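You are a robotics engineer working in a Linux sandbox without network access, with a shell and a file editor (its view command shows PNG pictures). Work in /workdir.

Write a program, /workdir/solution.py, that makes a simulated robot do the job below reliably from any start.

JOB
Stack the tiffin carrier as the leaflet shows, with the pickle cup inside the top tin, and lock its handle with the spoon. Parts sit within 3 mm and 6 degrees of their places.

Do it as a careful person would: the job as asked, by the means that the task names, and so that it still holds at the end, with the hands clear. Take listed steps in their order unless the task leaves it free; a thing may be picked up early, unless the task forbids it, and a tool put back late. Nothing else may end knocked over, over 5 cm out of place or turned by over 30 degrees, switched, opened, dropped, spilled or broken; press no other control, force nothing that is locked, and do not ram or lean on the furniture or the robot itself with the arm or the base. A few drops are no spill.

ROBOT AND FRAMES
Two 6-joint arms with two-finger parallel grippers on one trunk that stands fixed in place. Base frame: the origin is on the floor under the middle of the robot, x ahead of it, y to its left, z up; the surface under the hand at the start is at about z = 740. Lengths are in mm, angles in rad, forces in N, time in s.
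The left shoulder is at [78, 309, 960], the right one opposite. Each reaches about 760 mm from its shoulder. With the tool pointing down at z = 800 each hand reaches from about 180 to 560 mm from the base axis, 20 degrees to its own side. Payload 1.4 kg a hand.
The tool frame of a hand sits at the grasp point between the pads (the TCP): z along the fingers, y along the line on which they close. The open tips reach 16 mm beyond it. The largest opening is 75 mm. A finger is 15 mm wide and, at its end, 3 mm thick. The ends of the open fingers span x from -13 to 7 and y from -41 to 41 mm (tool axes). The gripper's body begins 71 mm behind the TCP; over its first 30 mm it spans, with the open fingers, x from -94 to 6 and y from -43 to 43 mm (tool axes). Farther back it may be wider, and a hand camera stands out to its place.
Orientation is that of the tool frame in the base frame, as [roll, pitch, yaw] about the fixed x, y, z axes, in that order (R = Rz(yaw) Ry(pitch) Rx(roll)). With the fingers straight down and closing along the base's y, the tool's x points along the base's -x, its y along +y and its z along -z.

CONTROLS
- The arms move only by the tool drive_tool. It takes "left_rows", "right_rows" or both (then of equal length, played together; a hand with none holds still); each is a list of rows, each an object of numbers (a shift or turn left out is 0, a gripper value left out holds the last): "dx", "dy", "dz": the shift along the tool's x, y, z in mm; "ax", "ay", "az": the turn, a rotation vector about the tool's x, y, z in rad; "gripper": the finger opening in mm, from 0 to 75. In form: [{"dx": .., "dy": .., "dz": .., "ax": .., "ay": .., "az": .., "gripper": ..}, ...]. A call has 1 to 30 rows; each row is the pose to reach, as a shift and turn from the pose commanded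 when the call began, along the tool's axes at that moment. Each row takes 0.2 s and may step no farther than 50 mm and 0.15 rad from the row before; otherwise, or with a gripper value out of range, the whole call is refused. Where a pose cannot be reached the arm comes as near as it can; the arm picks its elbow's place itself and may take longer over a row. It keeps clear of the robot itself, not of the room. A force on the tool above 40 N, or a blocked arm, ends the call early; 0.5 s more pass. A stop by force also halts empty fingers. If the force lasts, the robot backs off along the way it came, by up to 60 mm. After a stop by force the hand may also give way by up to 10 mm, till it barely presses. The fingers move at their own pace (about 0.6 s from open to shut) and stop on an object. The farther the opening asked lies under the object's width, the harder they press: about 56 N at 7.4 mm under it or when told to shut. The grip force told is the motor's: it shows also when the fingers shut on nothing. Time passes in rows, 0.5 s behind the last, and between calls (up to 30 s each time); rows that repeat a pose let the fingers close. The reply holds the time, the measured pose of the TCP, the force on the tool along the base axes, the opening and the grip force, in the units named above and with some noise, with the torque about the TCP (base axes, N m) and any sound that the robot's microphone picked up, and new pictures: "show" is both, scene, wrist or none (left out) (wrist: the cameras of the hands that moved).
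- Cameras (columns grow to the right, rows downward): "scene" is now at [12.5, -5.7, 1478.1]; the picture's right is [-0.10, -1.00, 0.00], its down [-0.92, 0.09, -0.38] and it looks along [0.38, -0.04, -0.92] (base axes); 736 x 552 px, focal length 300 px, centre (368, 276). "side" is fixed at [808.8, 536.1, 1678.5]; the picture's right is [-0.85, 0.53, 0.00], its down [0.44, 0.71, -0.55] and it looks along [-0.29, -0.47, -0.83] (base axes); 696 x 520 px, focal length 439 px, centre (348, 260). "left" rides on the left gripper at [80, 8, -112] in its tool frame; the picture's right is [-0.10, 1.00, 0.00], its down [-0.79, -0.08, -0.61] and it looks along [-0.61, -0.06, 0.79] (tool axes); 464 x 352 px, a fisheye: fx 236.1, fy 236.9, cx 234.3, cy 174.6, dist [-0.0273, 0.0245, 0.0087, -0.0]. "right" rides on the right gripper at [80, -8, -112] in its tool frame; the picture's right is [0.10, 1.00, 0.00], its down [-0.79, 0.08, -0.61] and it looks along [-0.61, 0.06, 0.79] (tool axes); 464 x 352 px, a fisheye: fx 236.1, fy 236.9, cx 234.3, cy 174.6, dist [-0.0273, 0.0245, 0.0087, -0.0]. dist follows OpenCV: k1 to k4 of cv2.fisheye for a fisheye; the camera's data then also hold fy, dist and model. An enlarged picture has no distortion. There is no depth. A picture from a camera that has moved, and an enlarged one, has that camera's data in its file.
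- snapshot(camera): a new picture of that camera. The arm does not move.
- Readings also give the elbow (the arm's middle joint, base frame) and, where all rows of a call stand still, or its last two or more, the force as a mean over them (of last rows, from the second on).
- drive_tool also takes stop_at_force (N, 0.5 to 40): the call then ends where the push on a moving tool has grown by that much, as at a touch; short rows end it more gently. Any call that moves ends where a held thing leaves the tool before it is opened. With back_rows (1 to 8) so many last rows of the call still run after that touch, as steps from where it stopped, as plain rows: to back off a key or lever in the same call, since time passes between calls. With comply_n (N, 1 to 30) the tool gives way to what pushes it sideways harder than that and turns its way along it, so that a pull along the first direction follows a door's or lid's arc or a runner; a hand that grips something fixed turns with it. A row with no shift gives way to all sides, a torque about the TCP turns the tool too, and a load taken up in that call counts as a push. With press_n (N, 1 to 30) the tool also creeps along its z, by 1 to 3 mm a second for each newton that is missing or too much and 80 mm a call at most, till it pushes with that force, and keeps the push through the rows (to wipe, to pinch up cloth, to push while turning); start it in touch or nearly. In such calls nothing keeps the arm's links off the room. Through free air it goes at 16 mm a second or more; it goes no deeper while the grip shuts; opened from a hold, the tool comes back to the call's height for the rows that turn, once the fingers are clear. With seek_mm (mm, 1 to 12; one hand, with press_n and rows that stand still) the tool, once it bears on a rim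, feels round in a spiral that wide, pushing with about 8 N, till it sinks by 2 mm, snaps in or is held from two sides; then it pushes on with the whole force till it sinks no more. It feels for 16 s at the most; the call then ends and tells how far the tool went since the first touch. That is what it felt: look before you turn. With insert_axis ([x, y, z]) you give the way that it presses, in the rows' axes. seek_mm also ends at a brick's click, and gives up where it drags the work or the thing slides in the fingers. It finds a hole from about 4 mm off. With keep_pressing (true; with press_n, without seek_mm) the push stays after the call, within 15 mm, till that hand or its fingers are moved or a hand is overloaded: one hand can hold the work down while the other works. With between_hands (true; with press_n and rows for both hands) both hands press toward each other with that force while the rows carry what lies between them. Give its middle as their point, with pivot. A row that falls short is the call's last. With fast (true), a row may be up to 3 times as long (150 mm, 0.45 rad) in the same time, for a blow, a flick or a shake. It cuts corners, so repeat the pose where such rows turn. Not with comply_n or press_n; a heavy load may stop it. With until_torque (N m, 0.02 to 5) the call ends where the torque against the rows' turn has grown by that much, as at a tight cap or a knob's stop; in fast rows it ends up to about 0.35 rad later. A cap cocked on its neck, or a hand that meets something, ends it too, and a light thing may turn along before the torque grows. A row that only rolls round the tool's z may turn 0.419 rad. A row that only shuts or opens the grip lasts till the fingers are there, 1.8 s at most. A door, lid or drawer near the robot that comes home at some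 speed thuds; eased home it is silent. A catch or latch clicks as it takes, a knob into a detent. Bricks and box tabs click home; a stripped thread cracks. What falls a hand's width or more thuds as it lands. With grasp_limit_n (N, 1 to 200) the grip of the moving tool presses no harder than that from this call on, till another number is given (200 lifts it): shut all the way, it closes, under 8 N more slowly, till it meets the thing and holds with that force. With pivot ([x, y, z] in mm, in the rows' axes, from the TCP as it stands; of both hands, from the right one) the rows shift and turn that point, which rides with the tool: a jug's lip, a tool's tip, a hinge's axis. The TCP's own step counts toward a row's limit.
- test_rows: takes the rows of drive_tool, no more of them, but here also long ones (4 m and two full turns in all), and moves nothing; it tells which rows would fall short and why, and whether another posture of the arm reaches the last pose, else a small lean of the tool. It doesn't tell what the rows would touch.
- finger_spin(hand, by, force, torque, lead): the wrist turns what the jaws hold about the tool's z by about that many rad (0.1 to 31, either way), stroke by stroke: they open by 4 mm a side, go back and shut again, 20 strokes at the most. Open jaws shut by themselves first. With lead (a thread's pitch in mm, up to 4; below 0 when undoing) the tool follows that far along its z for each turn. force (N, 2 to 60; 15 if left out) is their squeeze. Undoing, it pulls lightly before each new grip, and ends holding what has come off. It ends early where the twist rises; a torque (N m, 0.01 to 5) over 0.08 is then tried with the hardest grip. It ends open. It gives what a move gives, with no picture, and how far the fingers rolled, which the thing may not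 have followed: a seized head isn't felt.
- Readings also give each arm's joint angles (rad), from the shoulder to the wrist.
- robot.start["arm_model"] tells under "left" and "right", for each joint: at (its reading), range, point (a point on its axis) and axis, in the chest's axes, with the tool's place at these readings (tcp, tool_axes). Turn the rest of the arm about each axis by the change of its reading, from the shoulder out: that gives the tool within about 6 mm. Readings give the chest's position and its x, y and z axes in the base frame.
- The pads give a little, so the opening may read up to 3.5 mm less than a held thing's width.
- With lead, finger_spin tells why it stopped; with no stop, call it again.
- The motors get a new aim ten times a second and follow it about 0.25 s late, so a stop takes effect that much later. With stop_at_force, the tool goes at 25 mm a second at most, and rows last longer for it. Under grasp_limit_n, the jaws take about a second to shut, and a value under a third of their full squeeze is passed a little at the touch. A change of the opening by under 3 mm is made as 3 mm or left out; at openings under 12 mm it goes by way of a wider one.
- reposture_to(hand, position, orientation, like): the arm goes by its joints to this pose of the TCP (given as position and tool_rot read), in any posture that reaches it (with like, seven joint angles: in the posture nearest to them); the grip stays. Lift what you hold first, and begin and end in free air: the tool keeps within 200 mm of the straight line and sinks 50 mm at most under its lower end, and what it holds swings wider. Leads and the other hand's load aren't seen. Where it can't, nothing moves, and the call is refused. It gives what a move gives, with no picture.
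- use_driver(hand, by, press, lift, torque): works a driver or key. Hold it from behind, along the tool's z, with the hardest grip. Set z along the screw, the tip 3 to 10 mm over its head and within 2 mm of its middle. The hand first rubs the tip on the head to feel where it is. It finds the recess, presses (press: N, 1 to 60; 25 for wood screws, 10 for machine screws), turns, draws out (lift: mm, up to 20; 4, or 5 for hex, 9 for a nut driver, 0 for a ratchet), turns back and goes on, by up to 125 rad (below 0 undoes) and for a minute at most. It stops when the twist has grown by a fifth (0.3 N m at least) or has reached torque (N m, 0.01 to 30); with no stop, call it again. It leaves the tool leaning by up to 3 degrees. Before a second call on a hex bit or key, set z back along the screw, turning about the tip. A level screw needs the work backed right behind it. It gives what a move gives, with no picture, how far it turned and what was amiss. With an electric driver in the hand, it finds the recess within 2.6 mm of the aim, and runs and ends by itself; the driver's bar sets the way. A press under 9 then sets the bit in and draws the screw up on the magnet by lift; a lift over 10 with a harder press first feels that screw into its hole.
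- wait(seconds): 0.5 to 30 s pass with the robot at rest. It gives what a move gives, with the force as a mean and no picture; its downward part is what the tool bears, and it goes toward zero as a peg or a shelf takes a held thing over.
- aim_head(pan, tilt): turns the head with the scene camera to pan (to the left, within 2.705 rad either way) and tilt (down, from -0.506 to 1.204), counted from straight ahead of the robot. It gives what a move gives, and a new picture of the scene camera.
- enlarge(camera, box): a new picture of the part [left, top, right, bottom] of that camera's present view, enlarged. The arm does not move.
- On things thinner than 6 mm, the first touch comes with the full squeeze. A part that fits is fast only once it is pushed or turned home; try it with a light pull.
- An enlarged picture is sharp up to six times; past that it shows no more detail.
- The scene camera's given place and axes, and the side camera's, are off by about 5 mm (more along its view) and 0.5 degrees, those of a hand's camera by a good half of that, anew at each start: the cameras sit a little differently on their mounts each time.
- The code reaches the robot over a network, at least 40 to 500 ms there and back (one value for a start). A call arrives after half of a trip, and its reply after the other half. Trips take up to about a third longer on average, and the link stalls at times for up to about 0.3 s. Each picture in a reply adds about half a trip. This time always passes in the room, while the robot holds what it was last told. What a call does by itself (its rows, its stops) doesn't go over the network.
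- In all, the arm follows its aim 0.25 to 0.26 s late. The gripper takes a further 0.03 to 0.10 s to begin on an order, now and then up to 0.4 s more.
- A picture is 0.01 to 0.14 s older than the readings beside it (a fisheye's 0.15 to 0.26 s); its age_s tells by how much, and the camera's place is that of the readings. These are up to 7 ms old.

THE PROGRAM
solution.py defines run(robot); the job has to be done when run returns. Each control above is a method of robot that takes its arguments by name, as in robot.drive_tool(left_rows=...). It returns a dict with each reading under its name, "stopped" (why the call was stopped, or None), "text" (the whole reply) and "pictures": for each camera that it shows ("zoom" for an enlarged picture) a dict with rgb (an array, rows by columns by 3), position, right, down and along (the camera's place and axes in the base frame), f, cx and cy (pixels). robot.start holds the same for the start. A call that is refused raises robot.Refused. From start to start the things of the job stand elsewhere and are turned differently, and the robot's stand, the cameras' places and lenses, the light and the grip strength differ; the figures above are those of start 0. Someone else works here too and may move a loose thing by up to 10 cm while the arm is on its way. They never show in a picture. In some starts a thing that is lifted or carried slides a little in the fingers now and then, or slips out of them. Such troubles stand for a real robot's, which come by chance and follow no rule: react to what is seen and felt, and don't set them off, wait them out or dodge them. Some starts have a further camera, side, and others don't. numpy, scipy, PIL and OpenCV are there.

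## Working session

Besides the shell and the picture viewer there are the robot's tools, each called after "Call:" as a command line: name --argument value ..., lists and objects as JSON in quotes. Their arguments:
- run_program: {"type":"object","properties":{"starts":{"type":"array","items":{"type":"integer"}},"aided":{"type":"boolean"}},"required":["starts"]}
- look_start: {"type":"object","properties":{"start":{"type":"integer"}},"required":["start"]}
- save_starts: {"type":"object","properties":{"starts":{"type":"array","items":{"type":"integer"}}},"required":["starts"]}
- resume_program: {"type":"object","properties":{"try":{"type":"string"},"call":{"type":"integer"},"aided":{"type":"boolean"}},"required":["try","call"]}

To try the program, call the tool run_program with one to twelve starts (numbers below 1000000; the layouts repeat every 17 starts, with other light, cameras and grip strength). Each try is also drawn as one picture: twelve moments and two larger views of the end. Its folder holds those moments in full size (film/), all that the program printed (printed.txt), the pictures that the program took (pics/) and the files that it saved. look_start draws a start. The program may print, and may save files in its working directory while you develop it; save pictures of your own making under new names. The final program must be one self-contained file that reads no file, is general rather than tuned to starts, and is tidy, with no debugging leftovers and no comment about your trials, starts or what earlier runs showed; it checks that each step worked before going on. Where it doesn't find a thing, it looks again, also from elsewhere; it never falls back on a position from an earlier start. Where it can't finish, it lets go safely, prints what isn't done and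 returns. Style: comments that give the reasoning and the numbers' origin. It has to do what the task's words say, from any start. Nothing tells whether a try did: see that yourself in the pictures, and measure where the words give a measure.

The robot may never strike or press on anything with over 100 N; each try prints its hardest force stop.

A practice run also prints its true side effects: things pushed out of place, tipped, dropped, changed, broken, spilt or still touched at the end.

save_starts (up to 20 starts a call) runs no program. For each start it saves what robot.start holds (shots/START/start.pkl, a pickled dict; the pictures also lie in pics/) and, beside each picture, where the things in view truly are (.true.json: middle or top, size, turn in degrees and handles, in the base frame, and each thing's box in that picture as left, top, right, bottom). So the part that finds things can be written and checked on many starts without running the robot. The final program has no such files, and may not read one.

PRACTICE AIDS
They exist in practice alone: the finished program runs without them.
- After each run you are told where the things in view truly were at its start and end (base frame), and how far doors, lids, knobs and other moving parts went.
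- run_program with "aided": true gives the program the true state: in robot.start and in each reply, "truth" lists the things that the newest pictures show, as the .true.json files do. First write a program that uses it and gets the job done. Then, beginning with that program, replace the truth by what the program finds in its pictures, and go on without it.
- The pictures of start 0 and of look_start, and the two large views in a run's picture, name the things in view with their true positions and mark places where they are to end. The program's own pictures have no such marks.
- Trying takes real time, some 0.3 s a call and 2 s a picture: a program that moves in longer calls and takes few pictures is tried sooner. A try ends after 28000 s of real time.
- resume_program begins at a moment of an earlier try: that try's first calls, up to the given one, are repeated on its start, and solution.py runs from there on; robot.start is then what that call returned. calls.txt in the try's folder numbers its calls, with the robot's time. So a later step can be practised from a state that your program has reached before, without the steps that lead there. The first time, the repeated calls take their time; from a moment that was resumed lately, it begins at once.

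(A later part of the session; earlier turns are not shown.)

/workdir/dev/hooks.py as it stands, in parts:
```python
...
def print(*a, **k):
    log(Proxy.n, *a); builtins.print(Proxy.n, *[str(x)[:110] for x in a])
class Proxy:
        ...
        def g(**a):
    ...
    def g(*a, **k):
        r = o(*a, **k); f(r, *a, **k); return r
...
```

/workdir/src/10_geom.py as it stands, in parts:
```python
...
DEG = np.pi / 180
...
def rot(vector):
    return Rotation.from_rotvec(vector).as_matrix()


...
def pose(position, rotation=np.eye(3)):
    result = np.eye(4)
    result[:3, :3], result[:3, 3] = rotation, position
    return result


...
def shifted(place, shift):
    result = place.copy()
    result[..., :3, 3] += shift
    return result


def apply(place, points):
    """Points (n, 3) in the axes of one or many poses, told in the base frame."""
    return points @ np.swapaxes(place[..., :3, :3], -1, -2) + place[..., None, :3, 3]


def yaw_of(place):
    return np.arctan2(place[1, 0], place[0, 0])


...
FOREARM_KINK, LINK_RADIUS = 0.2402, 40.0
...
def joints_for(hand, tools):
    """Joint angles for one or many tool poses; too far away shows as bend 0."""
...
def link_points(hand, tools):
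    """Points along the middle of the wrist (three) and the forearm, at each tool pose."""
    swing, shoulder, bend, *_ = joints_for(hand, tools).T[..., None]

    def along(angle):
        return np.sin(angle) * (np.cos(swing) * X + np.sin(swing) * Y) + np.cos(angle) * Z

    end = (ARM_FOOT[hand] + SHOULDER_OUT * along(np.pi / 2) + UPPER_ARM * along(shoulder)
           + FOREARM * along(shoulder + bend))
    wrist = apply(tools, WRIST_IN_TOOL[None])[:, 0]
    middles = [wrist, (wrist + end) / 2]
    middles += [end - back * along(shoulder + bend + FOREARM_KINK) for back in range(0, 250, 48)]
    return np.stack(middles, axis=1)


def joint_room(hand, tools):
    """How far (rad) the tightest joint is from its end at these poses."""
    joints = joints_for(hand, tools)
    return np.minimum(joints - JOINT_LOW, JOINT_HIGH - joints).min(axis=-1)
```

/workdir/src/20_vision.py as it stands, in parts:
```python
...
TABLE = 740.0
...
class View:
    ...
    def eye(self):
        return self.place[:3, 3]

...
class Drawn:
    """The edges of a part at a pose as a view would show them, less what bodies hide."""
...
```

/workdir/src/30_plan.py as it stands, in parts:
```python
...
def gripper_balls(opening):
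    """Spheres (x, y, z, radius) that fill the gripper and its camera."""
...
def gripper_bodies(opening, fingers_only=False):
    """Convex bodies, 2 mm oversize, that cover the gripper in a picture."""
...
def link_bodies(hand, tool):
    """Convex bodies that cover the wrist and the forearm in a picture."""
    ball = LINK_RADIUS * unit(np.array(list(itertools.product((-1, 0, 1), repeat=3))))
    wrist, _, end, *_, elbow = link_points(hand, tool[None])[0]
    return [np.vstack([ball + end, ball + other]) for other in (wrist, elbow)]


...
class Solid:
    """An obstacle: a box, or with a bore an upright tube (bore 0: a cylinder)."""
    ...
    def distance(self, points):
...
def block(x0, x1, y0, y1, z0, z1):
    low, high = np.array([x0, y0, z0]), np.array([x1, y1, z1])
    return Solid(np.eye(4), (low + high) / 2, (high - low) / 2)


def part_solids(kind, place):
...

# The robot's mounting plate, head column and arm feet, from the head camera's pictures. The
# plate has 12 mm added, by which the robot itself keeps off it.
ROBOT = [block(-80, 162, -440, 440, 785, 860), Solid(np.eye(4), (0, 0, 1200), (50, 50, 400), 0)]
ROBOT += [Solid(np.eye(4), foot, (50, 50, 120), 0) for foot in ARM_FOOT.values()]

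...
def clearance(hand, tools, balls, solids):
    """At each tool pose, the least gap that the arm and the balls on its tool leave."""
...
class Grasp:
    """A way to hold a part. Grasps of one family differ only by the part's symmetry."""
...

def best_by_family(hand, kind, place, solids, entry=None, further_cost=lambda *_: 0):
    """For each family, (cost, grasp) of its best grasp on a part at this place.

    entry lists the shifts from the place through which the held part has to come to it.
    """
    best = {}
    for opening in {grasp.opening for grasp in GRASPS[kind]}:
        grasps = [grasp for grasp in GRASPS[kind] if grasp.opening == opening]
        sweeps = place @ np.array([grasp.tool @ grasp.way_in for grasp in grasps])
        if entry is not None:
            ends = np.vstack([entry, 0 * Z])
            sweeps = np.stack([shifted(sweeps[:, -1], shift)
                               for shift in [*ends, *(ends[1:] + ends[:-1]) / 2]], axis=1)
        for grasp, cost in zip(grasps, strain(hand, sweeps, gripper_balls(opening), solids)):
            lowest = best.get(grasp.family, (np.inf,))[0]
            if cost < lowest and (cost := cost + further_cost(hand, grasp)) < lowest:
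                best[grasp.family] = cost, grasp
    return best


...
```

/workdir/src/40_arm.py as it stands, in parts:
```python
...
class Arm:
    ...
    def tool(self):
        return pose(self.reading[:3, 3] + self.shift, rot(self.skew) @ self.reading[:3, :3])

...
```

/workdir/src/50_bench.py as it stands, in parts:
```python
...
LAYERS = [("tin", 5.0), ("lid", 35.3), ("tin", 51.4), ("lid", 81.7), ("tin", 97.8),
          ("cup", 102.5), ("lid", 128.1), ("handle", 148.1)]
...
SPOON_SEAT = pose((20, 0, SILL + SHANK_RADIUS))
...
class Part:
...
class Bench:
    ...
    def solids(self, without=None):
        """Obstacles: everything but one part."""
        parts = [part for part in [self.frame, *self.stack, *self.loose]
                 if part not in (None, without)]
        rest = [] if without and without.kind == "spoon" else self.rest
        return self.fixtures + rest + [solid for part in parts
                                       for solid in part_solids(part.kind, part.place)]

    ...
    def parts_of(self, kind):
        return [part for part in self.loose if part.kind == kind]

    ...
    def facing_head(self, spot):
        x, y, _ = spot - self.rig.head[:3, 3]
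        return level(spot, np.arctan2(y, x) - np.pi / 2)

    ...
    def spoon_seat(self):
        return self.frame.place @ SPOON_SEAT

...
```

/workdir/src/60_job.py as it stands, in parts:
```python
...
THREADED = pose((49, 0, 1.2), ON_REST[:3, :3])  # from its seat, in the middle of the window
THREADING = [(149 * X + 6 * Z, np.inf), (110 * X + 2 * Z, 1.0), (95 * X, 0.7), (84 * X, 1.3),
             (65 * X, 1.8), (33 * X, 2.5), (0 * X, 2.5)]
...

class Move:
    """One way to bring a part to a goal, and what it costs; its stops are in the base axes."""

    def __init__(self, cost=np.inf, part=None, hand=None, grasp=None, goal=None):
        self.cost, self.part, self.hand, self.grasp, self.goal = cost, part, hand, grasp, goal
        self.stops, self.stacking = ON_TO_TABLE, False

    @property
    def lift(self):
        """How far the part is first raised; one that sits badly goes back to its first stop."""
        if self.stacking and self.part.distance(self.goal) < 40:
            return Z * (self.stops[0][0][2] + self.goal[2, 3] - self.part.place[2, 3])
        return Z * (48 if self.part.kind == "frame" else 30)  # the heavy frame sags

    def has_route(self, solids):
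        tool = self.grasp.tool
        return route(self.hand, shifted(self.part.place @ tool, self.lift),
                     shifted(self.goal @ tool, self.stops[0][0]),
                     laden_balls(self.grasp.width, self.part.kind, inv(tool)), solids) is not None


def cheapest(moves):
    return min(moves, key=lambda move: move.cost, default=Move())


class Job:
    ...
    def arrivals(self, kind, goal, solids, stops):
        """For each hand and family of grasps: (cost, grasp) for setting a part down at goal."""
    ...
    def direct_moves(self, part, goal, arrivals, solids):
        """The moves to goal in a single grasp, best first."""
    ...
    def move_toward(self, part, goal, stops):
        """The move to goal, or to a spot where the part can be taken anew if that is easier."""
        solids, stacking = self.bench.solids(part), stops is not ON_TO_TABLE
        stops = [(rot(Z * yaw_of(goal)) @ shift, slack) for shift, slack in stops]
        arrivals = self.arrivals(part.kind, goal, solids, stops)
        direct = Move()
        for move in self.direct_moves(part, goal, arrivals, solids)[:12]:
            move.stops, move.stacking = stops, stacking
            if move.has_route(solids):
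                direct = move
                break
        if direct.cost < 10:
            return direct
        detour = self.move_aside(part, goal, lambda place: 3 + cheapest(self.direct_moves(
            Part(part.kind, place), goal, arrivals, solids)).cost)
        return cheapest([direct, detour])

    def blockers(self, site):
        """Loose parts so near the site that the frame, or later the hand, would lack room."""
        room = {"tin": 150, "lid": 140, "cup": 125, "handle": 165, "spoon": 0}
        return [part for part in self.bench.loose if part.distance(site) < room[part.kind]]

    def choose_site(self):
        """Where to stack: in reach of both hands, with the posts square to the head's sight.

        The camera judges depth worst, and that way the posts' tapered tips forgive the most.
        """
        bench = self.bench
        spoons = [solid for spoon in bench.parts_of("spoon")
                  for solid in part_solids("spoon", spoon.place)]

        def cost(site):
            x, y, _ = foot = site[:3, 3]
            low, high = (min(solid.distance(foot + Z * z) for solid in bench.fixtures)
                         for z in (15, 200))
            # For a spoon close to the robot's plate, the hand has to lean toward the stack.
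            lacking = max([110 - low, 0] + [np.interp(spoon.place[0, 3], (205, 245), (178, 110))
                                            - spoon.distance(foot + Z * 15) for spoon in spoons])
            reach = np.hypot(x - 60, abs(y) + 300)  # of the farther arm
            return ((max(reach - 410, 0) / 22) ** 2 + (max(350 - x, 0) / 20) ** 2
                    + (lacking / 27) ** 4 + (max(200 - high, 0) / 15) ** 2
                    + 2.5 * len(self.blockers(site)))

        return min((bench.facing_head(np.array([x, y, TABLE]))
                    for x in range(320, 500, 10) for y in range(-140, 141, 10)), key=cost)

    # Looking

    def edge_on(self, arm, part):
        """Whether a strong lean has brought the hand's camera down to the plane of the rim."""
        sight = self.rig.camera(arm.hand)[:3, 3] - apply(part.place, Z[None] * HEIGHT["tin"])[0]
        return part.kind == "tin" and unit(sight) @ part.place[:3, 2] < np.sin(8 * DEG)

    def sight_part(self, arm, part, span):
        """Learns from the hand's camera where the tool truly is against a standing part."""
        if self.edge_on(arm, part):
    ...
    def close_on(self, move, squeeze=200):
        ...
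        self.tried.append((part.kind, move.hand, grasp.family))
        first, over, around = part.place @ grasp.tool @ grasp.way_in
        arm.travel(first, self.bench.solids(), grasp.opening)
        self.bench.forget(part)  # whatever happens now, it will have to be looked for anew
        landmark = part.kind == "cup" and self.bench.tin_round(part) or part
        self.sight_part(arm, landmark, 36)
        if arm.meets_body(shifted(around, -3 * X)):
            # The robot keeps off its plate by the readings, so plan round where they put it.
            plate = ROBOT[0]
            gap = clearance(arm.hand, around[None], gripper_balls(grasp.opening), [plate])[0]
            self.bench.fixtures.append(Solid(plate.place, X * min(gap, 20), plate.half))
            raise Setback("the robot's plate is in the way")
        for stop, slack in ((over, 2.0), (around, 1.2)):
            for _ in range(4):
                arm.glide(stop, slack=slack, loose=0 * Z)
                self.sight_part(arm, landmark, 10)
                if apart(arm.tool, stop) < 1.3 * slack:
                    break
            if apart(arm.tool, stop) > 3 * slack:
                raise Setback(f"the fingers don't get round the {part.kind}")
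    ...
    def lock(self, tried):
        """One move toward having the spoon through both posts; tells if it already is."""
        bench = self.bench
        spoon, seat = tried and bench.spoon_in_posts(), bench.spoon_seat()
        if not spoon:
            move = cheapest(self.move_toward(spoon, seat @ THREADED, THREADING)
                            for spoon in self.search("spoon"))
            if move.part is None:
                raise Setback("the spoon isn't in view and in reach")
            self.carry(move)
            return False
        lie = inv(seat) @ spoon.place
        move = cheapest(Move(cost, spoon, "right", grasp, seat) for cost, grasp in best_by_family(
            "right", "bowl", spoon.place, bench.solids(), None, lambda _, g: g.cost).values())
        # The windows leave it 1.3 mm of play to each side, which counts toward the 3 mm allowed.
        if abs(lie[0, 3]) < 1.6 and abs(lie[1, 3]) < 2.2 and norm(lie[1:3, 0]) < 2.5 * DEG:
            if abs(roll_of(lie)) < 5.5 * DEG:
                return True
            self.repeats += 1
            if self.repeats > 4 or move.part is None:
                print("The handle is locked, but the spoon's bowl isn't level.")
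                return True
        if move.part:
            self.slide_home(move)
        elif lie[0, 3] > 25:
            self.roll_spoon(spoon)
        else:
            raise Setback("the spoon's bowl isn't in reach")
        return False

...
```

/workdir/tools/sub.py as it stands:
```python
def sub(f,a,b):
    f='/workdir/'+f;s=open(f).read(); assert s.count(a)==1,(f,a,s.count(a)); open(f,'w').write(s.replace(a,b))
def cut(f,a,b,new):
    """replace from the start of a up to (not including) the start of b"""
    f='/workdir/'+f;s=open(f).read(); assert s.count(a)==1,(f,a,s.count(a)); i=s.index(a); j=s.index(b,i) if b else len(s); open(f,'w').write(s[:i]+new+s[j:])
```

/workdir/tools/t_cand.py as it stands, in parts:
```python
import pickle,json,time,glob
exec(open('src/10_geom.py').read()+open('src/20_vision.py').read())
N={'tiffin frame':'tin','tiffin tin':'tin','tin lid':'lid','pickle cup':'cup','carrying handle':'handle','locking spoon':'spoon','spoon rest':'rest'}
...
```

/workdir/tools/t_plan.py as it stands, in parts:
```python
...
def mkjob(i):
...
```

View /workdir/view/a.png

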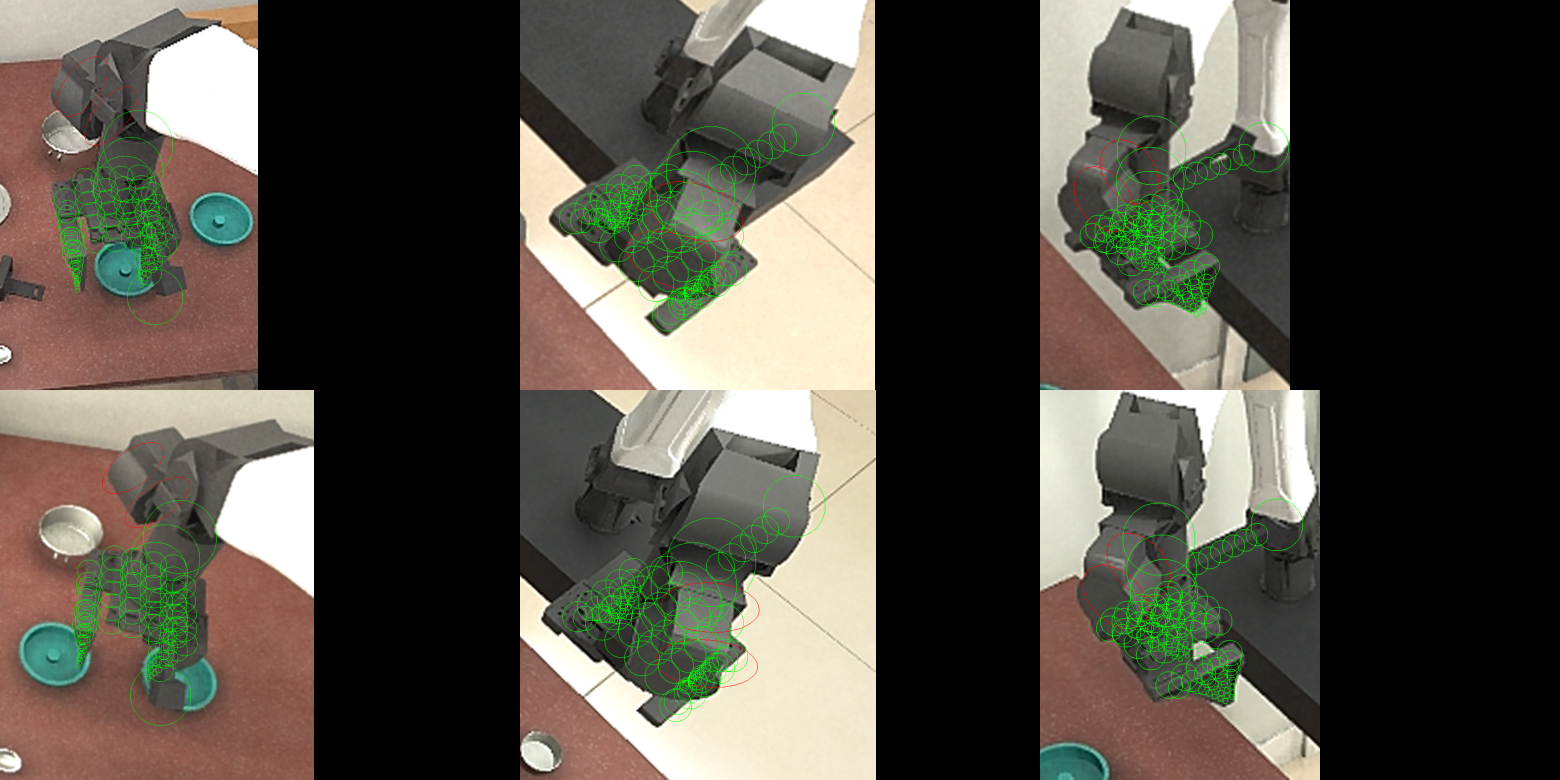

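```bash
cd /workdir && python3 - <<'E'
exec(open('tools/sub.py').read())
sub('src/10_geom.py','''    """Points along the middle of the wrist (three) and the forearm, at each tool pose."""
    swing, shoulder, bend, *_ = joints_for(hand, tools).T[..., None]
''','''    """At each tool pose, middles of the wrist's jutting motor, of the wrist and of the forearm."""
    swing, shoulder, bend, wrist_pitch, *_ = joints_for(hand, tools).T[..., None]
''')
sub('src/10_geom.py','''    middles = [wrist, (wrist + end) / 2]
    middles += [end - back * along(shoulder + bend + FOREARM_KINK) for back in range(0, 250, 48)]
''','''    slope = shoulder + bend + FOREARM_KINK
    middles = [wrist + 60 * along(slope + wrist_pitch - np.pi / 2), wrist, (wrist + end) / 2]
    middles += [end - back * along(slope) for back in range(0, 250, 48)]
''')
sub('src/30_plan.py','''    wrist, _, end, *_, elbow = link_points(hand, tool[None])[0]
    return [np.vstack([ball + end, ball + other]) for other in (wrist, elbow)]
''','''    motor, wrist, _, end, *_, elbow = link_points(hand, tool[None])[0]
    return [ball + motor] + [np.vstack([ball + end, ball + other]) for other in (wrist, elbow)]
''')
E
cat tools/plan_all.sh tools/t_plan.py; time tools/plan_all.sh 2>&1 | cut -c1-250
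```

```text
#!/bin/bash
cd /workdir; (python3 tools/t_plan.py 0 1 2 3 4 5 6 7 8 2>&1 | tail -9 > /tmp/a1 &  python3 tools/t_plan.py 9 10 11 12 13 14 15 16 2>&1 | tail -8 > /tmp/a2; wait); cat /tmp/a1 /tmp/a2
exec(open('/workdir/tools/lib.py').read())
for f in sorted(glob.glob('src/[4-9]*.py')): exec(compile(open(f).read(),f,'exec'))
N={'tiffin frame':'frame','tiffin tin':'tin','tin lid':'lid','pickle cup':'cup','carrying handle':'handle','locking spoon':'spoon'}
class FR:
    def __init__(s,p): s.p=p;s.head=camera_place(p);s.arms={'left':None,'right':None}
    def overview(s): return View(s.p,s.head)
def mkjob(i):
    s=pickle.load(open(f'shots/{i}/start.pkl','rb'));T=json.load(open(f'shots/{i}/pics/000_scene.true.json'))['things']
    j=Job.__new__(Job);j.tried=[];j.rig=FR(s['pictures']['scene']);j.arms=j.rig.arms;b=j.bench=Bench(j.rig)
    for f in glob.glob(f'shots/{i}/pics/*.true.json')+glob.glob(f'shots/{i+17}/pics/*.true.json'):
        for t in json.load(open(f))['things']:
            k=N.get(t['name'])
            if k:
                p=Part(k,level((*t['centre'][:2],740),t['yaw']*DEG)@(ON_REST if k=='spoon' else np.eye(4)))
                if k=='frame': b.frame=p;p.place=matched(k,p.place,b.facing_head(p.place[:3,3]))
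                elif all(q.distance(p.place)>5 for q in b.loose): b.loose.append(p)
    b.note_rest()
    for near,_,r,l in b.plan.tall_things(b.table):
        if near>560 and l-r>380 and l>200: b.fixtures.append(block(near,2000,r,l,TABLE,TABLE+280))
    return j
def parkpose(j,h):
    side=np.sign(ARM_FOOT[h][1]);sw=side*np.arcsin(np.clip((abs(j.bench.table[3 if side>0 else 2])-335)/304,.2,.9))
    return pose(ARM_FOOT[h]+rot(Z*sw)@(200,0,30),tool_axes(sw,0))
def show(j,m):
    b=j.bench;g=m.grasp;P=parkpose(j,m.hand);T=m.part.place@g.tool;B=gripper_balls(g.opening);G=shifted(m.goal,m.stops[0][0])@g.tool
    r=[route(m.hand,P,T@g.way_in[0],B,b.solids()),route(m.hand,shifted(T,Z*30),G,np.vstack([B,moved_balls(inv(g.tool),part_balls(m.part.kind))]),b.solids(m.part)),route(m.hand,G,P,B,b.solids())]
    return '%s%s:%s%d/%.0f%s'%(m.part.kind[:3]+('(r%d,%d)'%(np.arctan2(-g.tool[2,1],-g.tool[1,1])/DEG,np.arctan2(m.goal[2,1],m.goal[2,2])/DEG) if m.part.kind=='spoon' else ''),'' if m.stacking or m.part.kind=='frame' and norm(m.goal[:3,3]-j.site[:3,3])<1 else '>(%d,%d)'%tuple(m.goal[:2,3]),m.hand[0].upper(),round(g.family[1]/DEG),m.cost,''.join('!%d'%n for n,x in enumerate(r) if x is None))
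if __name__=='__main__':
  for i in map(int,sys.argv[1:]):
    t=time.time();j=mkjob(i);b=j.bench;j.site=j.choose_site();o=[]
    def carry(m):
        o.append(show(j,m));b.forget(m.part)
        if m.stacking and m.part.kind=='spoon': raise Setback('')
        if m.stacking: b.layers.append(Part(m.part.kind,inv(b.frame.place)@b.seat()))
        elif m.part is b.frame: m.part.place=matched('frame',m.goal,b.facing_head(m.goal[:3,3]))
        else: m.part.place=m.goal;b.loose.append(m.part)
    j.carry=carry;b.find_loose=lambda:None
    fs=b.free_spots;b.free_spots=lambda p,k:[s for s in fs(p,k) if all(q is p or q.distance(pose(s))>140 for q in b.loose if q.kind!='spoon')]
    try:
        while len(o)<20: (j.add_layer if len(b.layers)<8 else j.lock)(False)
    except Setback as e: o.append(str(e))
    print(i,j.site[:2,3],' '.join(o),'%.0fs'%(time.time()-t),flush=True)
0 [410.   0.] han>(354,-418):R10/0 fra:L40/3 tin:L50/5 lid:L20/4 tin>(330,302):L20/8 tin:L50/5 lid:R20/4 tin:R50/9 cup:L20/3 lid:R30/3 han:R30/4 spo(r-7,7):R20/2  17s
1 [370.   0.] han>(378,-418):R20/1 fra:L30/1 tin:L40/3 lid:L20/3 tin:L40/3 lid:R20/3 tin:R30/4 cup:L20/3 lid:R20/3 han:R20/4 spo(r-45,45):R20/2  16s
2 [340. -50.] lid>(354,278):L20/1 fra:L20/0 tin:R20/5 lid:R10/3 tin:L50/5 lid:L20/4 tin:L30/1 cup:L20/3 lid:L30/4 han:L20/5 spo(r-7,7):R20/3  11s
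3 [350.  30.] han>(306,-394):R10/1 fra:L30/1 tin:L20/2 lid:L10/3 tin:L20/2 lid:R20/3 tin:R40/3 cup:L20/3 lid:R30/3 han:R30/6 spo(r-7,7):R20/3  11s
4 [380.   0.] han>(330,566):L0/0 fra:R20/0 tin:L40/3 lid:R20/3 tin:L40/3 lid:L20/3 tin:R30/1 cup:L20/3 lid:R20/4 han:L30/4 spo(r-45,45):R30/2  11s
5 [400.   0.] lid>(450,-394):R20/0 han>(402,494):L10/0 fra:L30/1 tin:L20/7 lid:R20/3 tin:L50/5 lid:R20/3 tin>(522,-346):R50/8 tin:R30/1 cup:L20/3 lid:L30/3 han:L30/4 spo(r-7,7):R20/2  17s
6 [380.   0.] han>(330,-586):R0/0 fra:R20/0 tin:L40/4 lid:R20/3 tin:L20/5 lid:L20/3 tin:R20/2 cup:R20/4 lid:R30/3 han:R30/4 spo(r-29,22):R10/6  11s
7 [400.   0.] han>(378,-394):R30/2 fra:L30/1 tin:R50/4 lid:L20/3 tin:L50/5 lid:R20/3 tin:L30/2 cup:L20/3 lid:R30/3 han:R30/4 spo(r-7,7):R20/2  10s
8 [350.   0.] lid>(330,-250):R10/1 fra:L20/1 tin:L40/4 lid:R10/3 tin:L40/3 lid:R20/3 tin:R30/4 cup:L20/3 lid:L20/3 han:R20/6 spo(r-52,52):R30/4  15s
9 [390.   0.] lid>(378,-250):R10/0 fra:L20/0 tin:L50/5 lid:R20/3 tin:L50/5 lid:L20/4 tin:L40/4 cup:L20/3 lid:R38/4 han:R30/7 spo(r-29,22):R20/3  11s
10 [370.   0.] han>(450,350):L0/1 fra:L20/0 tin:L40/4 lid:R20/3 tin:L20/5 lid:R20/3 tin>(402,-466):R30/5 tin:R30/1 cup:L20/3 lid:L20/3 han:L20/4 spo(r-29,22):R30/3  20s
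11 [350.   0.] lid>(354,-370):R10/0 fra:L30/1 tin:L40/3 lid:R10/3 tin>(546,-81):R30/6 tin:R40/2 lid:R20/3 tin:L30/2 cup:L20/3 lid:L20/3 han:L20/3 spo(r-7,7):R20/2  19s
12 [350.   0.] fra:L20/0 tin:L40/3 lid:L10/3 tin:L40/3 lid:R20/3 tin:L40/2 cup:L20/3 lid:R20/3 han:L30/6 spo(r-45,45):R30/3  11s
13 [370.   0.] han>(498,446):L30/5 fra:R30/1 tin:R40/3 lid:R20/3 tin:L20/5 lid:R20/3 tin:L30/3 cup:L20/3 lid:L20/3 han:L30/6 spo(r-37,22):R30/6  18s
14 [400.   0.] lid>(378,-394):R10/0 han>(570,470):L30/1 fra:L20/2 tin:R40/5 lid:R20/3 tin:L50/6 lid:R20/3 tin:L30/3 cup:L20/3 lid:L30/3 han:L30/4 spo(r-7,7):R20/2  20s
15 [380.   0.] han>(306,-322):R20/2 fra:L30/1 tin:R40/3 lid:R20/3 tin:L50/4 lid:R20/3 tin:L30/1 cup:L20/3 lid:R30/4 han:R30/4 spo(r-37,22):R10/9  11s
16 [380.   0.] han>(306,446):L10/0 fra:R30/1 tin:R40/4 lid:R20/3 tin:L40/5 lid:R20/3 tin:L40/3 cup:L20/3 lid:L30/3 han:L30/4 spo(r-22,22):R20/2  14s
real	2m4.480s
user	4m1.804s
sys	0m0.254s
```

```bash
cd /workdir && cat > tools/t_room.py <<'E'
__name__='x'
exec(open('/workdir/tools/t_plan.py').read())
for i in map(int,sys.argv[1:]):
    j=mkjob(i);b=j.bench;site=j.choose_site();sp=b.parts_of('spoon')[0];b.loose=[sp]
    b.layers=[Part(k,pose(Z*z)) for k,z in LAYERS];o=[]
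    for dx,dy in((0,0),(15,0),(30,0),(0,-30),(0,30)):
        b.frame.place=b.facing_head(site[:3,3]+[dx,dy,0]);r=[]
        for push in(0,10):
            S=b.solids(sp)+[Solid(ROBOT[0].place,X*push,ROBOT[0].half)]
            goal=b.spoon_seat()@THREADED;st=[(rot(Z*yaw_of(goal))@s,k) for s,k in THREADING]
            M=j.direct_moves(sp,goal,j.arrivals('spoon',goal,S,st),S)
            if M:
                m=M[0];g=m.grasp;W=sp.place@g.tool@g.way_in;ss=[s for p in[b.frame]+b.stack for s in part_solids(p.kind,p.place)]
                r.append('%.0f(r%d l%d g%.0f)'%(m.cost,np.arctan2(-g.tool[2,1],-g.tool[1,1])/DEG,round(g.family[1]/DEG),clearance('right',W,gripper_balls(15),ss).min()))
            else: r.append('--')
        o.append('/'.join(r))
    print(i,site[:2,3],sp.place[:2,3],'%.0f'%(yaw_of(sp.place)/DEG),' | '.join(o))
E
python3 tools/t_room.py 1 4 6 8 9 10 12 13 15 16 3 11 2
```

```text
1 [370.   0.] [207. 123.] -98 2(r-45 l20 g20)/2(r-45 l20 g20) | 2(r-45 l20 g27)/2(r-45 l20 g27) | 2(r-45 l20 g36)/2(r-45 l20 g36) | 2(r-45 l20 g33)/2(r-45 l20 g33) | 3(r-29 l20 g40)/4(r-45 l10 g15)
4 [380.   0.] [198. -99.] -88 2(r-45 l30 g30)/3(r-52 l30 g27) | 2(r-45 l30 g37)/3(r-52 l30 g28) | 2(r-45 l20 g24)/2(r-45 l20 g24) | 3(r-29 l20 g36)/5(r-29 l20 g36) | 2(r-45 l20 g29)/2(r-45 l20 g29)
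6 [380.   0.] [196.   1.] -105 6(r-29 l10 g39)/-- | 7(r-29 l10 g40)/-- | 3(r-45 l20 g15)/4(r-45 l20 g15) | 6(r-37 l10 g21)/7(r-37 l10 g21) | 4(r-52 l30 g10)/6(r-45 l20 g6)
8 [350.   0.] [181. 210.] -90 4(r-52 l30 g16)/5(r-52 l30 g16) | 3(r-52 l30 g31)/5(r-52 l30 g31) | 3(r-52 l30 g37)/5(r-52 l30 g37) | 3(r-52 l30 g29)/5(r-52 l30 g29) | 4(r-45 l30 g26)/6(r-52 l30 g7)
9 [390.   0.] [209.  99.] -94 3(r-29 l20 g40)/3(r-45 l20 g15) | 2(r-45 l20 g26)/2(r-45 l20 g26) | 2(r-45 l20 g38)/2(r-45 l20 g38) | 2(r-45 l20 g34)/2(r-45 l20 g34) | 3(r-29 l20 g40)/4(r-29 l20 g40)
10 [370.   0.] [194. -52.] -75 3(r-29 l30 g24)/4(r-29 l30 g24) | 3(r-29 l30 g32)/4(r-29 l30 g32) | 3(r-29 l30 g40)/4(r-29 l30 g40) | 5(r-29 l20 g8)/5(r-29 l30 g8) | 3(r-29 l30 g38)/4(r-29 l30 g38)
12 [350.   0.] [202. 190.] -98 3(r-45 l30 g27)/3(r-45 l20 g18) | 2(r-45 l20 g33)/3(r-45 l20 g33) | 2(r-45 l20 g38)/3(r-45 l20 g38) | 3(r-45 l20 g28)/3(r-45 l20 g28) | 3(r-45 l20 g17)/3(r-45 l20 g17)
13 [370.   0.] [188.   3.] -93 6(r-37 l30 g9)/8(r-37 l10 g10) | 5(r-37 l20 g16)/8(r-37 l20 g16) | 5(r-45 l30 g8)/5(r-45 l30 g8) | 5(r-37 l10 g25)/7(r-37 l10 g25) | 6(r-37 l30 g25)/--
15 [380.   0.] [203.  42.] -113 9(r-37 l10 g24)/-- | --/-- | 5(r-45 l10 g10)/5(r-45 l10 g10) | 4(r-45 l10 g13)/5(r-45 l10 g13) | --/--
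16 [380.   0.] [215. -43.] -92 2(r-22 l20 g41)/3(r-29 l20 g17) | 2(r-22 l20 g41)/3(r-29 l20 g30) | 2(r-22 l20 g41)/3(r-29 l20 g40) | 2(r-22 l20 g36)/3(r-29 l30 g21) | 2(r-22 l20 g41)/3(r-29 l20 g36)
3 [350.  30.] [244.  38.] -95 3(r-7 l20 g21)/4(r-7 l20 g21) | 2(r-14 l20 g22)/2(r-14 l20 g22) | 2(r-14 l20 g37)/2(r-14 l20 g37) | 2(r-7 l20 g22)/4(r-7 l20 g22) | 3(r-7 l20 g20)/4(r-7 l20 g20)
11 [350.   0.] [257. 147.] -96 2(r-7 l20 g41)/2(r-14 l20 g29) | 2(r-14 l20 g42)/2(r-14 l20 g42) | 2(r-14 l20 g42)/2(r-22 l20 g41) | 2(r-7 l20 g41)/2(r-14 l20 g32) | 2(r-7 l20 g37)/2(r-7 l20 g37)
2 [340. -50.] [261. 136.] -90 3(r-7 l20 g19)/3(r-7 l20 g19) | 2(r-7 l20 g33)/2(r-7 l20 g33) | 2(r-7 l20 g41)/2(r-14 l20 g35) | 2(r-7 l20 g33)/2(r-7 l20 g33) | 3(r-7 l20 g12)/3(r-7 l20 g12)
```

```bash
cd /workdir && python3 - <<'E'
exec(open('tools/sub.py').read())
cut('src/60_job.py','''        spoons = [solid for spoon in bench.parts_of("spoon")
''','''    # Looking
''','''        spoons = bench.parts_of("spoon")
        fixed = bench.fixtures + [solid for spoon in spoons
                                  for solid in part_solids("spoon", spoon.place)]

        def cost(site):
            x, y, _ = foot = site[:3, 3]
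            low = min(solid.distance(foot + Z * 15) for solid in fixed)
            high = min(solid.distance(foot + Z * 200) for solid in bench.fixtures)
            reach = np.hypot(x - 60, abs(y) + 300)  # of the farther arm
            return ((max(reach - 410, 0) / 22) ** 2 + (max(350 - x, 0) / 20) ** 2
                    + (max(110 - low, 0) / 27) ** 4 + (max(200 - high, 0) / 15) ** 2
                    + 2.5 * len(self.blockers(site)))

        def spoon_cost(site, spoon):
            """Of reaching between the robot's plate and the full stack, each taken 10 mm nearer."""
            solids = [plate_moved(10)] + [solid for kind, z in [("frame", 0), *LAYERS] for solid
                                          in part_solids(kind, shifted(site, (-10, 0, z)))]
            ways = best_by_family("right", "spoon", spoon.place, solids, None, own_cost)
            return min([12] + [cost for cost, _ in ways.values()])

        sites = sorted((bench.facing_head(np.array([x, y, TABLE]))
                        for x in range(320, 500, 10) for y in range(-140, 141, 10)), key=cost)
        return min(sites[:80], key=lambda site: cost(site) + sum(spoon_cost(site, spoon)
                                                                 for spoon in spoons))

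''')
sub('src/60_job.py','''            plate = ROBOT[0]
            gap = clearance(arm.hand, around[None], gripper_balls(grasp.opening), [plate])[0]
            self.bench.fixtures.append(Solid(plate.place, X * min(gap, 20), plate.half))
''','''            gap = clearance(arm.hand, around[None], gripper_balls(grasp.opening), [plate_moved(0)])
            self.bench.fixtures.append(plate_moved(min(gap[0], 20)))
''')
sub('src/60_job.py','None, lambda _, g: g.cost).values())','None, own_cost).values())')
cut('src/30_plan.py','''# The robot's mounting plate, head column''','''ROBOT += [''','''def plate_moved(ahead):
    """The robot's mounting plate, with the 12 mm added by which the robot itself keeps off it."""
    return block(-80, 162 + ahead, -440, 440, 785, 860)


# The plate, the head column and the arms' feet, from the head camera's pictures.
ROBOT = [plate_moved(0), Solid(np.eye(4), (0, 0, 1200), (50, 50, 400), 0)]
''')
sub('src/30_plan.py','''def best_by_family(''','''def own_cost(_, grasp):
    return grasp.cost


def best_by_family(''')
E
grep -n "def shifted" -A4 src/10_geom.py; sed -i 's/for dx,dy in((0,0),(15,0),(30,0),(0,-30),(0,30)):/for dx,dy in((0,0),(-6,0)):/' tools/t_room.py; time python3 tools/t_room.py 1 4 6 8 9 10 12 13 15 16 3 11 2 0 5 7 14
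```

```text
35:def shifted(place, shift):
36-    result = place.copy()
37-    result[..., :3, 3] += shift
38-    return result
39-
1 [360.   0.] [207. 123.] -98 3(r-29 l20 g40)/3(r-45 l20 g14) | 3(r-29 l20 g38)/4(r-45 l20 g11)
4 [350.   0.] [198. -99.] -88 3(r-45 l30 g25)/3(r-45 l30 g25) | 3(r-45 l30 g25)/3(r-45 l30 g25)
6 [390.   0.] [196.   1.] -105 7(r-29 l10 g40)/-- | 7(r-29 l10 g40)/--
8 [350.   0.] [181. 210.] -90 4(r-52 l30 g16)/5(r-52 l30 g16) | 4(r-45 l30 g24)/5(r-52 l30 g11)
9 [340. -30.] [209.  99.] -94 3(r-29 l20 g28)/3(r-29 l20 g28) | 3(r-29 l20 g24)/3(r-29 l20 g24)
10 [370.   0.] [194. -52.] -75 3(r-29 l30 g24)/4(r-29 l30 g24) | 3(r-29 l30 g20)/4(r-29 l30 g20)
12 [350.   0.] [202. 190.] -98 3(r-45 l30 g27)/3(r-45 l20 g18) | 3(r-45 l30 g23)/3(r-45 l30 g23)
13 [360.   0.] [188.   3.] -93 --/-- | --/--
15 [380.   0.] [203.  42.] -113 9(r-37 l10 g24)/-- | 8(r-37 l10 g19)/--
16 [370.   0.] [215. -43.] -92 2(r-22 l20 g33)/3(r-29 l30 g28) | 3(r-22 l20 g28)/3(r-29 l30 g22)
3 [370.   0.] [244.  38.] -95 2(r-14 l20 g30)/2(r-14 l20 g30) | 2(r-14 l20 g24)/2(r-14 l20 g24)
11 [350.   0.] [257. 147.] -96 2(r-7 l20 g41)/2(r-14 l20 g29) | 2(r-7 l20 g35)/2(r-7 l20 g35)
2 [340. -50.] [261. 136.] -90 3(r-7 l20 g19)/3(r-7 l20 g19) | 3(r-7 l20 g13)/3(r-7 l20 g13)
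0 [410.   0.] [313.  73.] -101 2(r-7 l20 g22)/2(r-7 l20 g22) | 3(r-7 l20 g16)/3(r-7 l20 g16)
5 [400.   0.] [292.  59.] -93 2(r-7 l20 g24)/2(r-7 l20 g24) | 2(r-7 l20 g18)/2(r-7 l20 g18)
7 [400.   0.] [293.   0.] -80 2(r-7 l20 g20)/2(r-7 l20 g20) | 3(r-7 l20 g14)/3(r-7 l20 g14)
14 [400.   0.] [294. 103.] -90 2(r-7 l20 g36)/2(r-7 l20 g36) | 2(r-7 l20 g31)/2(r-7 l20 g31)
real	0m42.981s
user	0m43.071s
sys	0m0.148s
```

```bash
cd /workdir && cat > tools/t_map.py <<'E'
__name__='x'
exec(open('/workdir/tools/t_plan.py').read())
for i in map(int,sys.argv[1:]):
    j=mkjob(i);b=j.bench;sp=b.parts_of('spoon')[0];print('layout',i,sp.place[:2,3])
    print('  plate gap by roll(rows) lean(0..30):',' '.join('r%d:'%r+','.join('%.0f'%clearance('right',sp.place@g.tool@g.way_in,gripper_balls(15),[plate_moved(0)]).min() for g in [Grasp('spoon',0,X*18,4.5,np.pi,l*DEG,0,-r*DEG) for l in(0,10,20,30)]) for r in(-22.5,-30,-37.5,-45,-52.5)))
    for x in range(370,431,10):
        o=[]
        for y in range(-60,61,20):
            site=b.facing_head(np.array([x,y,740.]))
            S=[plate_moved(10)]+[s for k,z in [('frame',0),*LAYERS] for s in part_solids(k,shifted(site,(-5,0,z)))]
            W=best_by_family('right','spoon',sp.place,S,None,own_cost);o.append('%4.1f+%4.1f'%(min([99]+[c for c,_ in W.values()]),(max(np.hypot(x-60,abs(y)+300)-410,0)/22)**2))
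        print(x,' '.join(o))
E
python3 tools/t_map.py 6 13 15; grep -h "TAKE.*spoon" runs/039_start{40,47,49,8}/log.txt | grep 761
```

```text
layout 6 [196.   1.]
  plate gap by roll(rows) lean(0..30): r-22:-1,-5,-17,-24 r-30:10,7,-5,-15 r-37:22,19,7,-6 r-45:24,23,18,3 r-52:24,24,24,11
370  3.6+ 8.8  3.6+ 5.2  3.6+ 2.6 99.0+ 0.9 99.0+ 2.6 99.0+ 5.2  4.7+ 8.8
380  3.6+10.6  3.6+ 6.7  3.6+ 3.7  5.3+ 1.7 99.0+ 3.7  4.8+ 6.7  3.8+10.6
390  3.6+12.7  3.6+ 8.4  3.6+ 5.1  3.6+ 2.7  3.8+ 5.1  3.8+ 8.4  3.8+12.7
400  3.4+15.0  3.6+10.4  3.6+ 6.7  3.6+ 3.9  3.6+ 6.7  3.8+10.4  3.8+15.0
410  3.4+17.5  3.6+12.6  3.6+ 8.5  3.6+ 5.4  3.6+ 8.5  3.6+12.6  3.6+17.5
420  3.4+20.3  3.6+15.0  3.6+10.6  3.6+ 7.1  3.6+10.6  3.6+15.0  3.4+20.3
430  3.4+23.3  3.4+17.7  3.5+13.0  3.6+ 9.1  3.5+13.0  3.4+17.7  3.4+23.3
layout 13 [188.   3.]
  plate gap by roll(rows) lean(0..30): r-22:-7,-7,-9,-10 r-30:6,5,3,1 r-37:18,17,16,13 r-45:20,20,20,20 r-52:21,21,21,21
370  4.0+ 8.8  4.4+ 5.2  4.4+ 2.6  4.8+ 0.9  5.8+ 2.6 99.0+ 5.2  3.8+ 8.8
380  4.0+10.6  4.4+ 6.7  4.4+ 3.7  4.4+ 1.7  4.8+ 3.7  3.9+ 6.7  3.8+10.6
390  4.0+12.7  4.0+ 8.4  4.4+ 5.1  4.4+ 2.7  4.4+ 5.1  3.8+ 8.4  3.8+12.7
400  4.0+15.0  4.0+10.4  4.4+ 6.7  4.4+ 3.9  3.8+ 6.7  3.8+10.4  3.7+15.0
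410  3.7+17.5  4.0+12.6  4.0+ 8.5  3.8+ 5.4  3.8+ 8.5  3.7+12.6  3.7+17.5
420  3.7+20.3  3.9+15.0  3.8+10.6  3.8+ 7.1  3.7+10.6  3.7+15.0  3.7+20.3
430  3.7+23.3  3.7+17.7  3.7+13.0  3.7+ 9.1  3.7+13.0  3.7+17.7  3.7+23.3
layout 15 [203.  42.]
  plate gap by roll(rows) lean(0..30): r-22:4,-6,-27,-39 r-30:16,-1,-19,-30 r-37:26,8,-8,-21 r-45:27,20,3,-13 r-52:28,28,13,-6
370  3.0+ 8.8  3.0+ 5.2  3.0+ 2.6  3.2+ 0.9  5.4+ 2.6  5.4+ 5.2  5.4+ 8.8
380  3.0+10.6  3.0+ 6.7  3.0+ 3.7  3.0+ 1.7  3.6+ 3.7  5.4+ 6.7  5.4+10.6
390  3.0+12.7  3.0+ 8.4  3.0+ 5.1  3.0+ 2.7  3.0+ 5.1  4.4+ 8.4  5.4+12.7
400  3.0+15.0  3.0+10.4  3.0+ 6.7  3.0+ 3.9  3.0+ 6.7  3.1+10.4  4.2+15.0
410  3.0+17.5  3.0+12.6  3.0+ 8.5  3.0+ 5.4  3.0+ 8.5  3.0+12.6  3.0+17.5
420  3.0+20.3  3.0+15.0  3.0+10.6  3.0+ 7.1  3.0+10.6  3.0+15.0  3.0+20.3
430  3.0+23.3  3.0+17.7  3.0+13.0  3.0+ 9.1  3.0+13.0  3.0+17.7  3.0+23.3
TAKE 524 t=902 spoon right [202.5  -0.7 761. ] -> [384.1 -70.6 898.7] lean 10 cost 4.6 [-22.5 -30. ]
TAKE 497 t=781 spoon right [195.5  -2.3 761. ] -> [368.2 -69.2 898.6] lean 20 cost 4.3 [-22.5 -30. ]
TAKE 432 t=804 spoon right [200.9  42.6 761. ] -> [380.1 -68.4 899.1] lean 10 cost 4.3 [-15.  -45.  -52.5]
TAKE 482 t=913 spoon right [198.8  42.5 761. ] -> [380.1 -68.4 899.1] lean 20 cost 3.8 [-15.  -45.  -52.5]
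TAKE 522 t=781 spoon right [188.5 204.2 761. ] -> [348.  -73.1 898.9] lean 30 cost 2.8 [-15.  -45.  -52.5]
```

```bash
cd /workdir && cat > tools/t_arr.py <<'E'
__name__='x'
exec(open('/workdir/tools/t_plan.py').read())
j=mkjob(15);b=j.bench;sp=b.parts_of('spoon')[0];b.loose=[sp];b.layers=[Part(k,pose(Z*z)) for k,z in LAYERS]
for x in(350,400):
    b.frame.place=b.facing_head(np.array([x,0,740.]));S=b.solids(sp);goal=b.spoon_seat()@THREADED;st=[(rot(Z*yaw_of(goal))@s,k) for s,k in THREADING]
    t=time.time();A=j.arrivals('spoon',goal,S,st);print(x,time.time()-t)
    for r in(0,-7.5,-15,-22.5,-30,-37.5,-45,-52.5):
        o=[]
        for l in(0,10,20,30):
            g=Grasp('spoon',0,X*18,4.5,np.pi,l*DEG,0,-r*DEG);W=np.array([shifted(goal@g.tool,s) for s,_ in st]);tool=W[1]
            d=Drawn('spoon',shifted(goal,st[1][0]),b.plan.view,[apply(tool,q) for q in gripper_bodies(g.width)]+link_bodies('right',tool))
            o.append('room %.2f gap %3.0f hid %.2f'%(joint_room('right',W).min(),clearance('right',W,gripper_balls(15),S).min(),1-len(d.pixels)/d.total))
        print('%5.1f'%r,' | '.join(o))
E
python3 tools/t_arr.py
```

```text
350 0.11084771156311035
  0.0 room 0.66 gap   3 hid 0.51 | room 0.79 gap   9 hid 0.61 | room 0.70 gap   9 hid 0.68 | room 0.58 gap   9 hid 0.61
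 -7.5 room 0.53 gap   2 hid 0.51 | room 0.64 gap   8 hid 0.54 | room 0.66 gap  10 hid 0.66 | room 0.57 gap  10 hid 0.56
-15.0 room 0.39 gap   3 hid 0.48 | room 0.50 gap   8 hid 0.29 | room 0.51 gap  10 hid 0.33 | room 0.51 gap  11 hid 0.40
-22.5 room 0.25 gap   2 hid 0.13 | room 0.35 gap   8 hid 0.16 | room 0.37 gap  10 hid 0.20 | room 0.37 gap  10 hid 0.28
-30.0 room 0.09 gap   3 hid 0.11 | room 0.21 gap   9 hid 0.11 | room 0.22 gap   9 hid 0.10 | room 0.23 gap   9 hid 0.11
-37.5 room -0.07 gap   3 hid 0.10 | room 0.06 gap   8 hid 0.09 | room 0.08 gap   9 hid 0.09 | room 0.08 gap   8 hid 0.10
-45.0 room -0.25 gap   3 hid 0.09 | room -0.12 gap   7 hid 0.09 | room -0.07 gap   8 hid 0.09 | room -0.06 gap   8 hid 0.09
-52.5 room -0.49 gap   3 hid 0.09 | room -0.31 gap   6 hid 0.07 | room -0.21 gap   8 hid 0.09 | room -0.20 gap   7 hid 0.09
400 0.09160923957824707
  0.0 room 0.63 gap   3 hid 0.51 | room 0.76 gap   9 hid 0.61 | room 0.66 gap   9 hid 0.67 | room 0.56 gap   9 hid 0.56
 -7.5 room 0.47 gap   2 hid 0.49 | room 0.61 gap   8 hid 0.50 | room 0.64 gap  10 hid 0.44 | room 0.56 gap  10 hid 0.48
-15.0 room 0.30 gap   3 hid 0.16 | room 0.44 gap   8 hid 0.22 | room 0.47 gap  10 hid 0.26 | room 0.47 gap  11 hid 0.34
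-22.5 room 0.13 gap   2 hid 0.12 | room 0.27 gap   8 hid 0.11 | room 0.30 gap  10 hid 0.11 | room 0.31 gap  10 hid 0.22
-30.0 room -0.08 gap   3 hid 0.11 | room 0.07 gap   9 hid 0.09 | room 0.13 gap   9 hid 0.10 | room 0.14 gap   9 hid 0.10
-37.5 room -0.36 gap   3 hid 0.09 | room -0.15 gap   8 hid 0.09 | room -0.04 gap   9 hid 0.09 | room -0.03 gap   8 hid 0.09
-45.0 room -0.58 gap   3 hid 0.09 | room -0.51 gap   7 hid 0.07 | room -0.23 gap   8 hid 0.09 | room -0.21 gap   8 hid 0.09
-52.5 room -0.69 gap   3 hid 0.09 | room -0.65 gap   6 hid 0.07 | room -0.56 gap   8 hid 0.07 | room -0.39 gap   7 hid 0.07
```

```bash
cd /workdir && python3 - <<'E'
exec(open('tools/sub.py').read())
cut('src/60_job.py','''        def spoon_cost(site, spoon):''','''    # Looking
''','''        def spoon_cost(site, spoon):
            """Of fetching it from between the robot's plate and the stack, with room to spare."""
            site = shifted(site, -6 * X)
            solids = [plate_moved(10)] + [solid for kind, z in [("frame", 0), *LAYERS]
                                          for solid in part_solids(kind, shifted(site, Z * z))]
            goal = site @ SPOON_SEAT @ THREADED
            arrivals = self.arrivals("spoon", goal, solids, in_base_axes(THREADING, goal))
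            return min(cheapest(self.direct_moves(spoon, goal, arrivals, solids)).cost, 40)

        sites = sorted((bench.facing_head(np.array([x, y, TABLE]))
                        for x in range(320, 500, 10) for y in range(-140, 141, 10)), key=cost)
        return min(sites[:50], key=lambda site: cost(site) + sum(spoon_cost(site, spoon)
                                                                 for spoon in spoons))

''')
sub('src/60_job.py','''        stops = [(rot(Z * yaw_of(goal)) @ shift, slack) for shift, slack in stops]
''','''        stops = in_base_axes(stops, goal)
''')
sub('src/60_job.py','''class Move:
''','''def in_base_axes(stops, goal):
    return [(rot(Z * yaw_of(goal)) @ shift, slack) for shift, slack in stops]


class Move:
''')
E
time (python3 tools/t_room.py 1 4 6 8 9 10 12 13 > /tmp/a1 & python3 tools/t_room.py 15 16 3 11 2 0 5 7 14 > /tmp/a2; wait); cat /tmp/a1 /tmp/a2
```

```text
1 [370.   0.] [207. 123.] -98 2(r-45 l20 g20)/2(r-45 l20 g20) | 3(r-45 l20 g16)/3(r-45 l20 g16)
4 [350.   0.] [198. -99.] -88 3(r-45 l30 g25)/3(r-45 l30 g25) | 3(r-45 l30 g25)/3(r-45 l30 g25)
6 [360. -30.] [196.   1.] -105 6(r-29 l10 g31)/7(r-37 l10 g9) | 6(r-29 l10 g25)/8(r-37 l10 g6)
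8 [350.   0.] [181. 210.] -90 4(r-52 l30 g16)/5(r-52 l30 g16) | 4(r-45 l30 g24)/5(r-52 l30 g11)
9 [340. -30.] [209.  99.] -94 3(r-29 l20 g28)/3(r-29 l20 g28) | 3(r-29 l20 g24)/3(r-29 l20 g24)
10 [360.   0.] [194. -52.] -75 3(r-29 l30 g16)/4(r-29 l30 g16) | 4(r-29 l30 g10)/4(r-29 l30 g10)
12 [360.   0.] [202. 190.] -98 2(r-45 l20 g28)/3(r-45 l20 g28) | 3(r-45 l30 g29)/3(r-45 l20 g22)
13 [360. -10.] [188.   3.] -93 6(r-37 l10 g10)/7(r-37 l10 g10) | 8(r-37 l10 g7)/8(r-37 l10 g7)
15 [380. -20.] [203.  42.] -113 5(r-45 l10 g9)/5(r-45 l10 g9) | 6(r-45 l10 g7)/6(r-45 l10 g7)
16 [370.   0.] [215. -43.] -92 2(r-22 l20 g33)/3(r-29 l30 g28) | 3(r-22 l20 g28)/3(r-29 l30 g22)
3 [370.   0.] [244.  38.] -95 2(r-14 l20 g30)/2(r-14 l20 g30) | 2(r-14 l20 g24)/2(r-14 l20 g24)
11 [360.   0.] [257. 147.] -96 2(r-14 l20 g39)/2(r-14 l20 g39) | 2(r-7 l20 g41)/2(r-14 l20 g33)
2 [340. -50.] [261. 136.] -90 3(r-7 l20 g19)/3(r-7 l20 g19) | 3(r-7 l20 g13)/3(r-7 l20 g13)
0 [410.   0.] [313.  73.] -101 2(r-7 l20 g22)/2(r-7 l20 g22) | 3(r-7 l20 g16)/3(r-7 l20 g16)
5 [400.   0.] [292.  59.] -93 2(r-7 l20 g24)/2(r-7 l20 g24) | 2(r-7 l20 g18)/2(r-7 l20 g18)
7 [410.   0.] [293.   0.] -80 2(r-7 l20 g29)/2(r-7 l20 g29) | 2(r-7 l20 g24)/2(r-7 l20 g24)
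14 [400.   0.] [294. 103.] -90 2(r-7 l20 g36)/2(r-7 l20 g36) | 2(r-7 l20 g31)/2(r-7 l20 g31)
real	1m5.631s
user	2m5.740s
sys	0m0.244s
```

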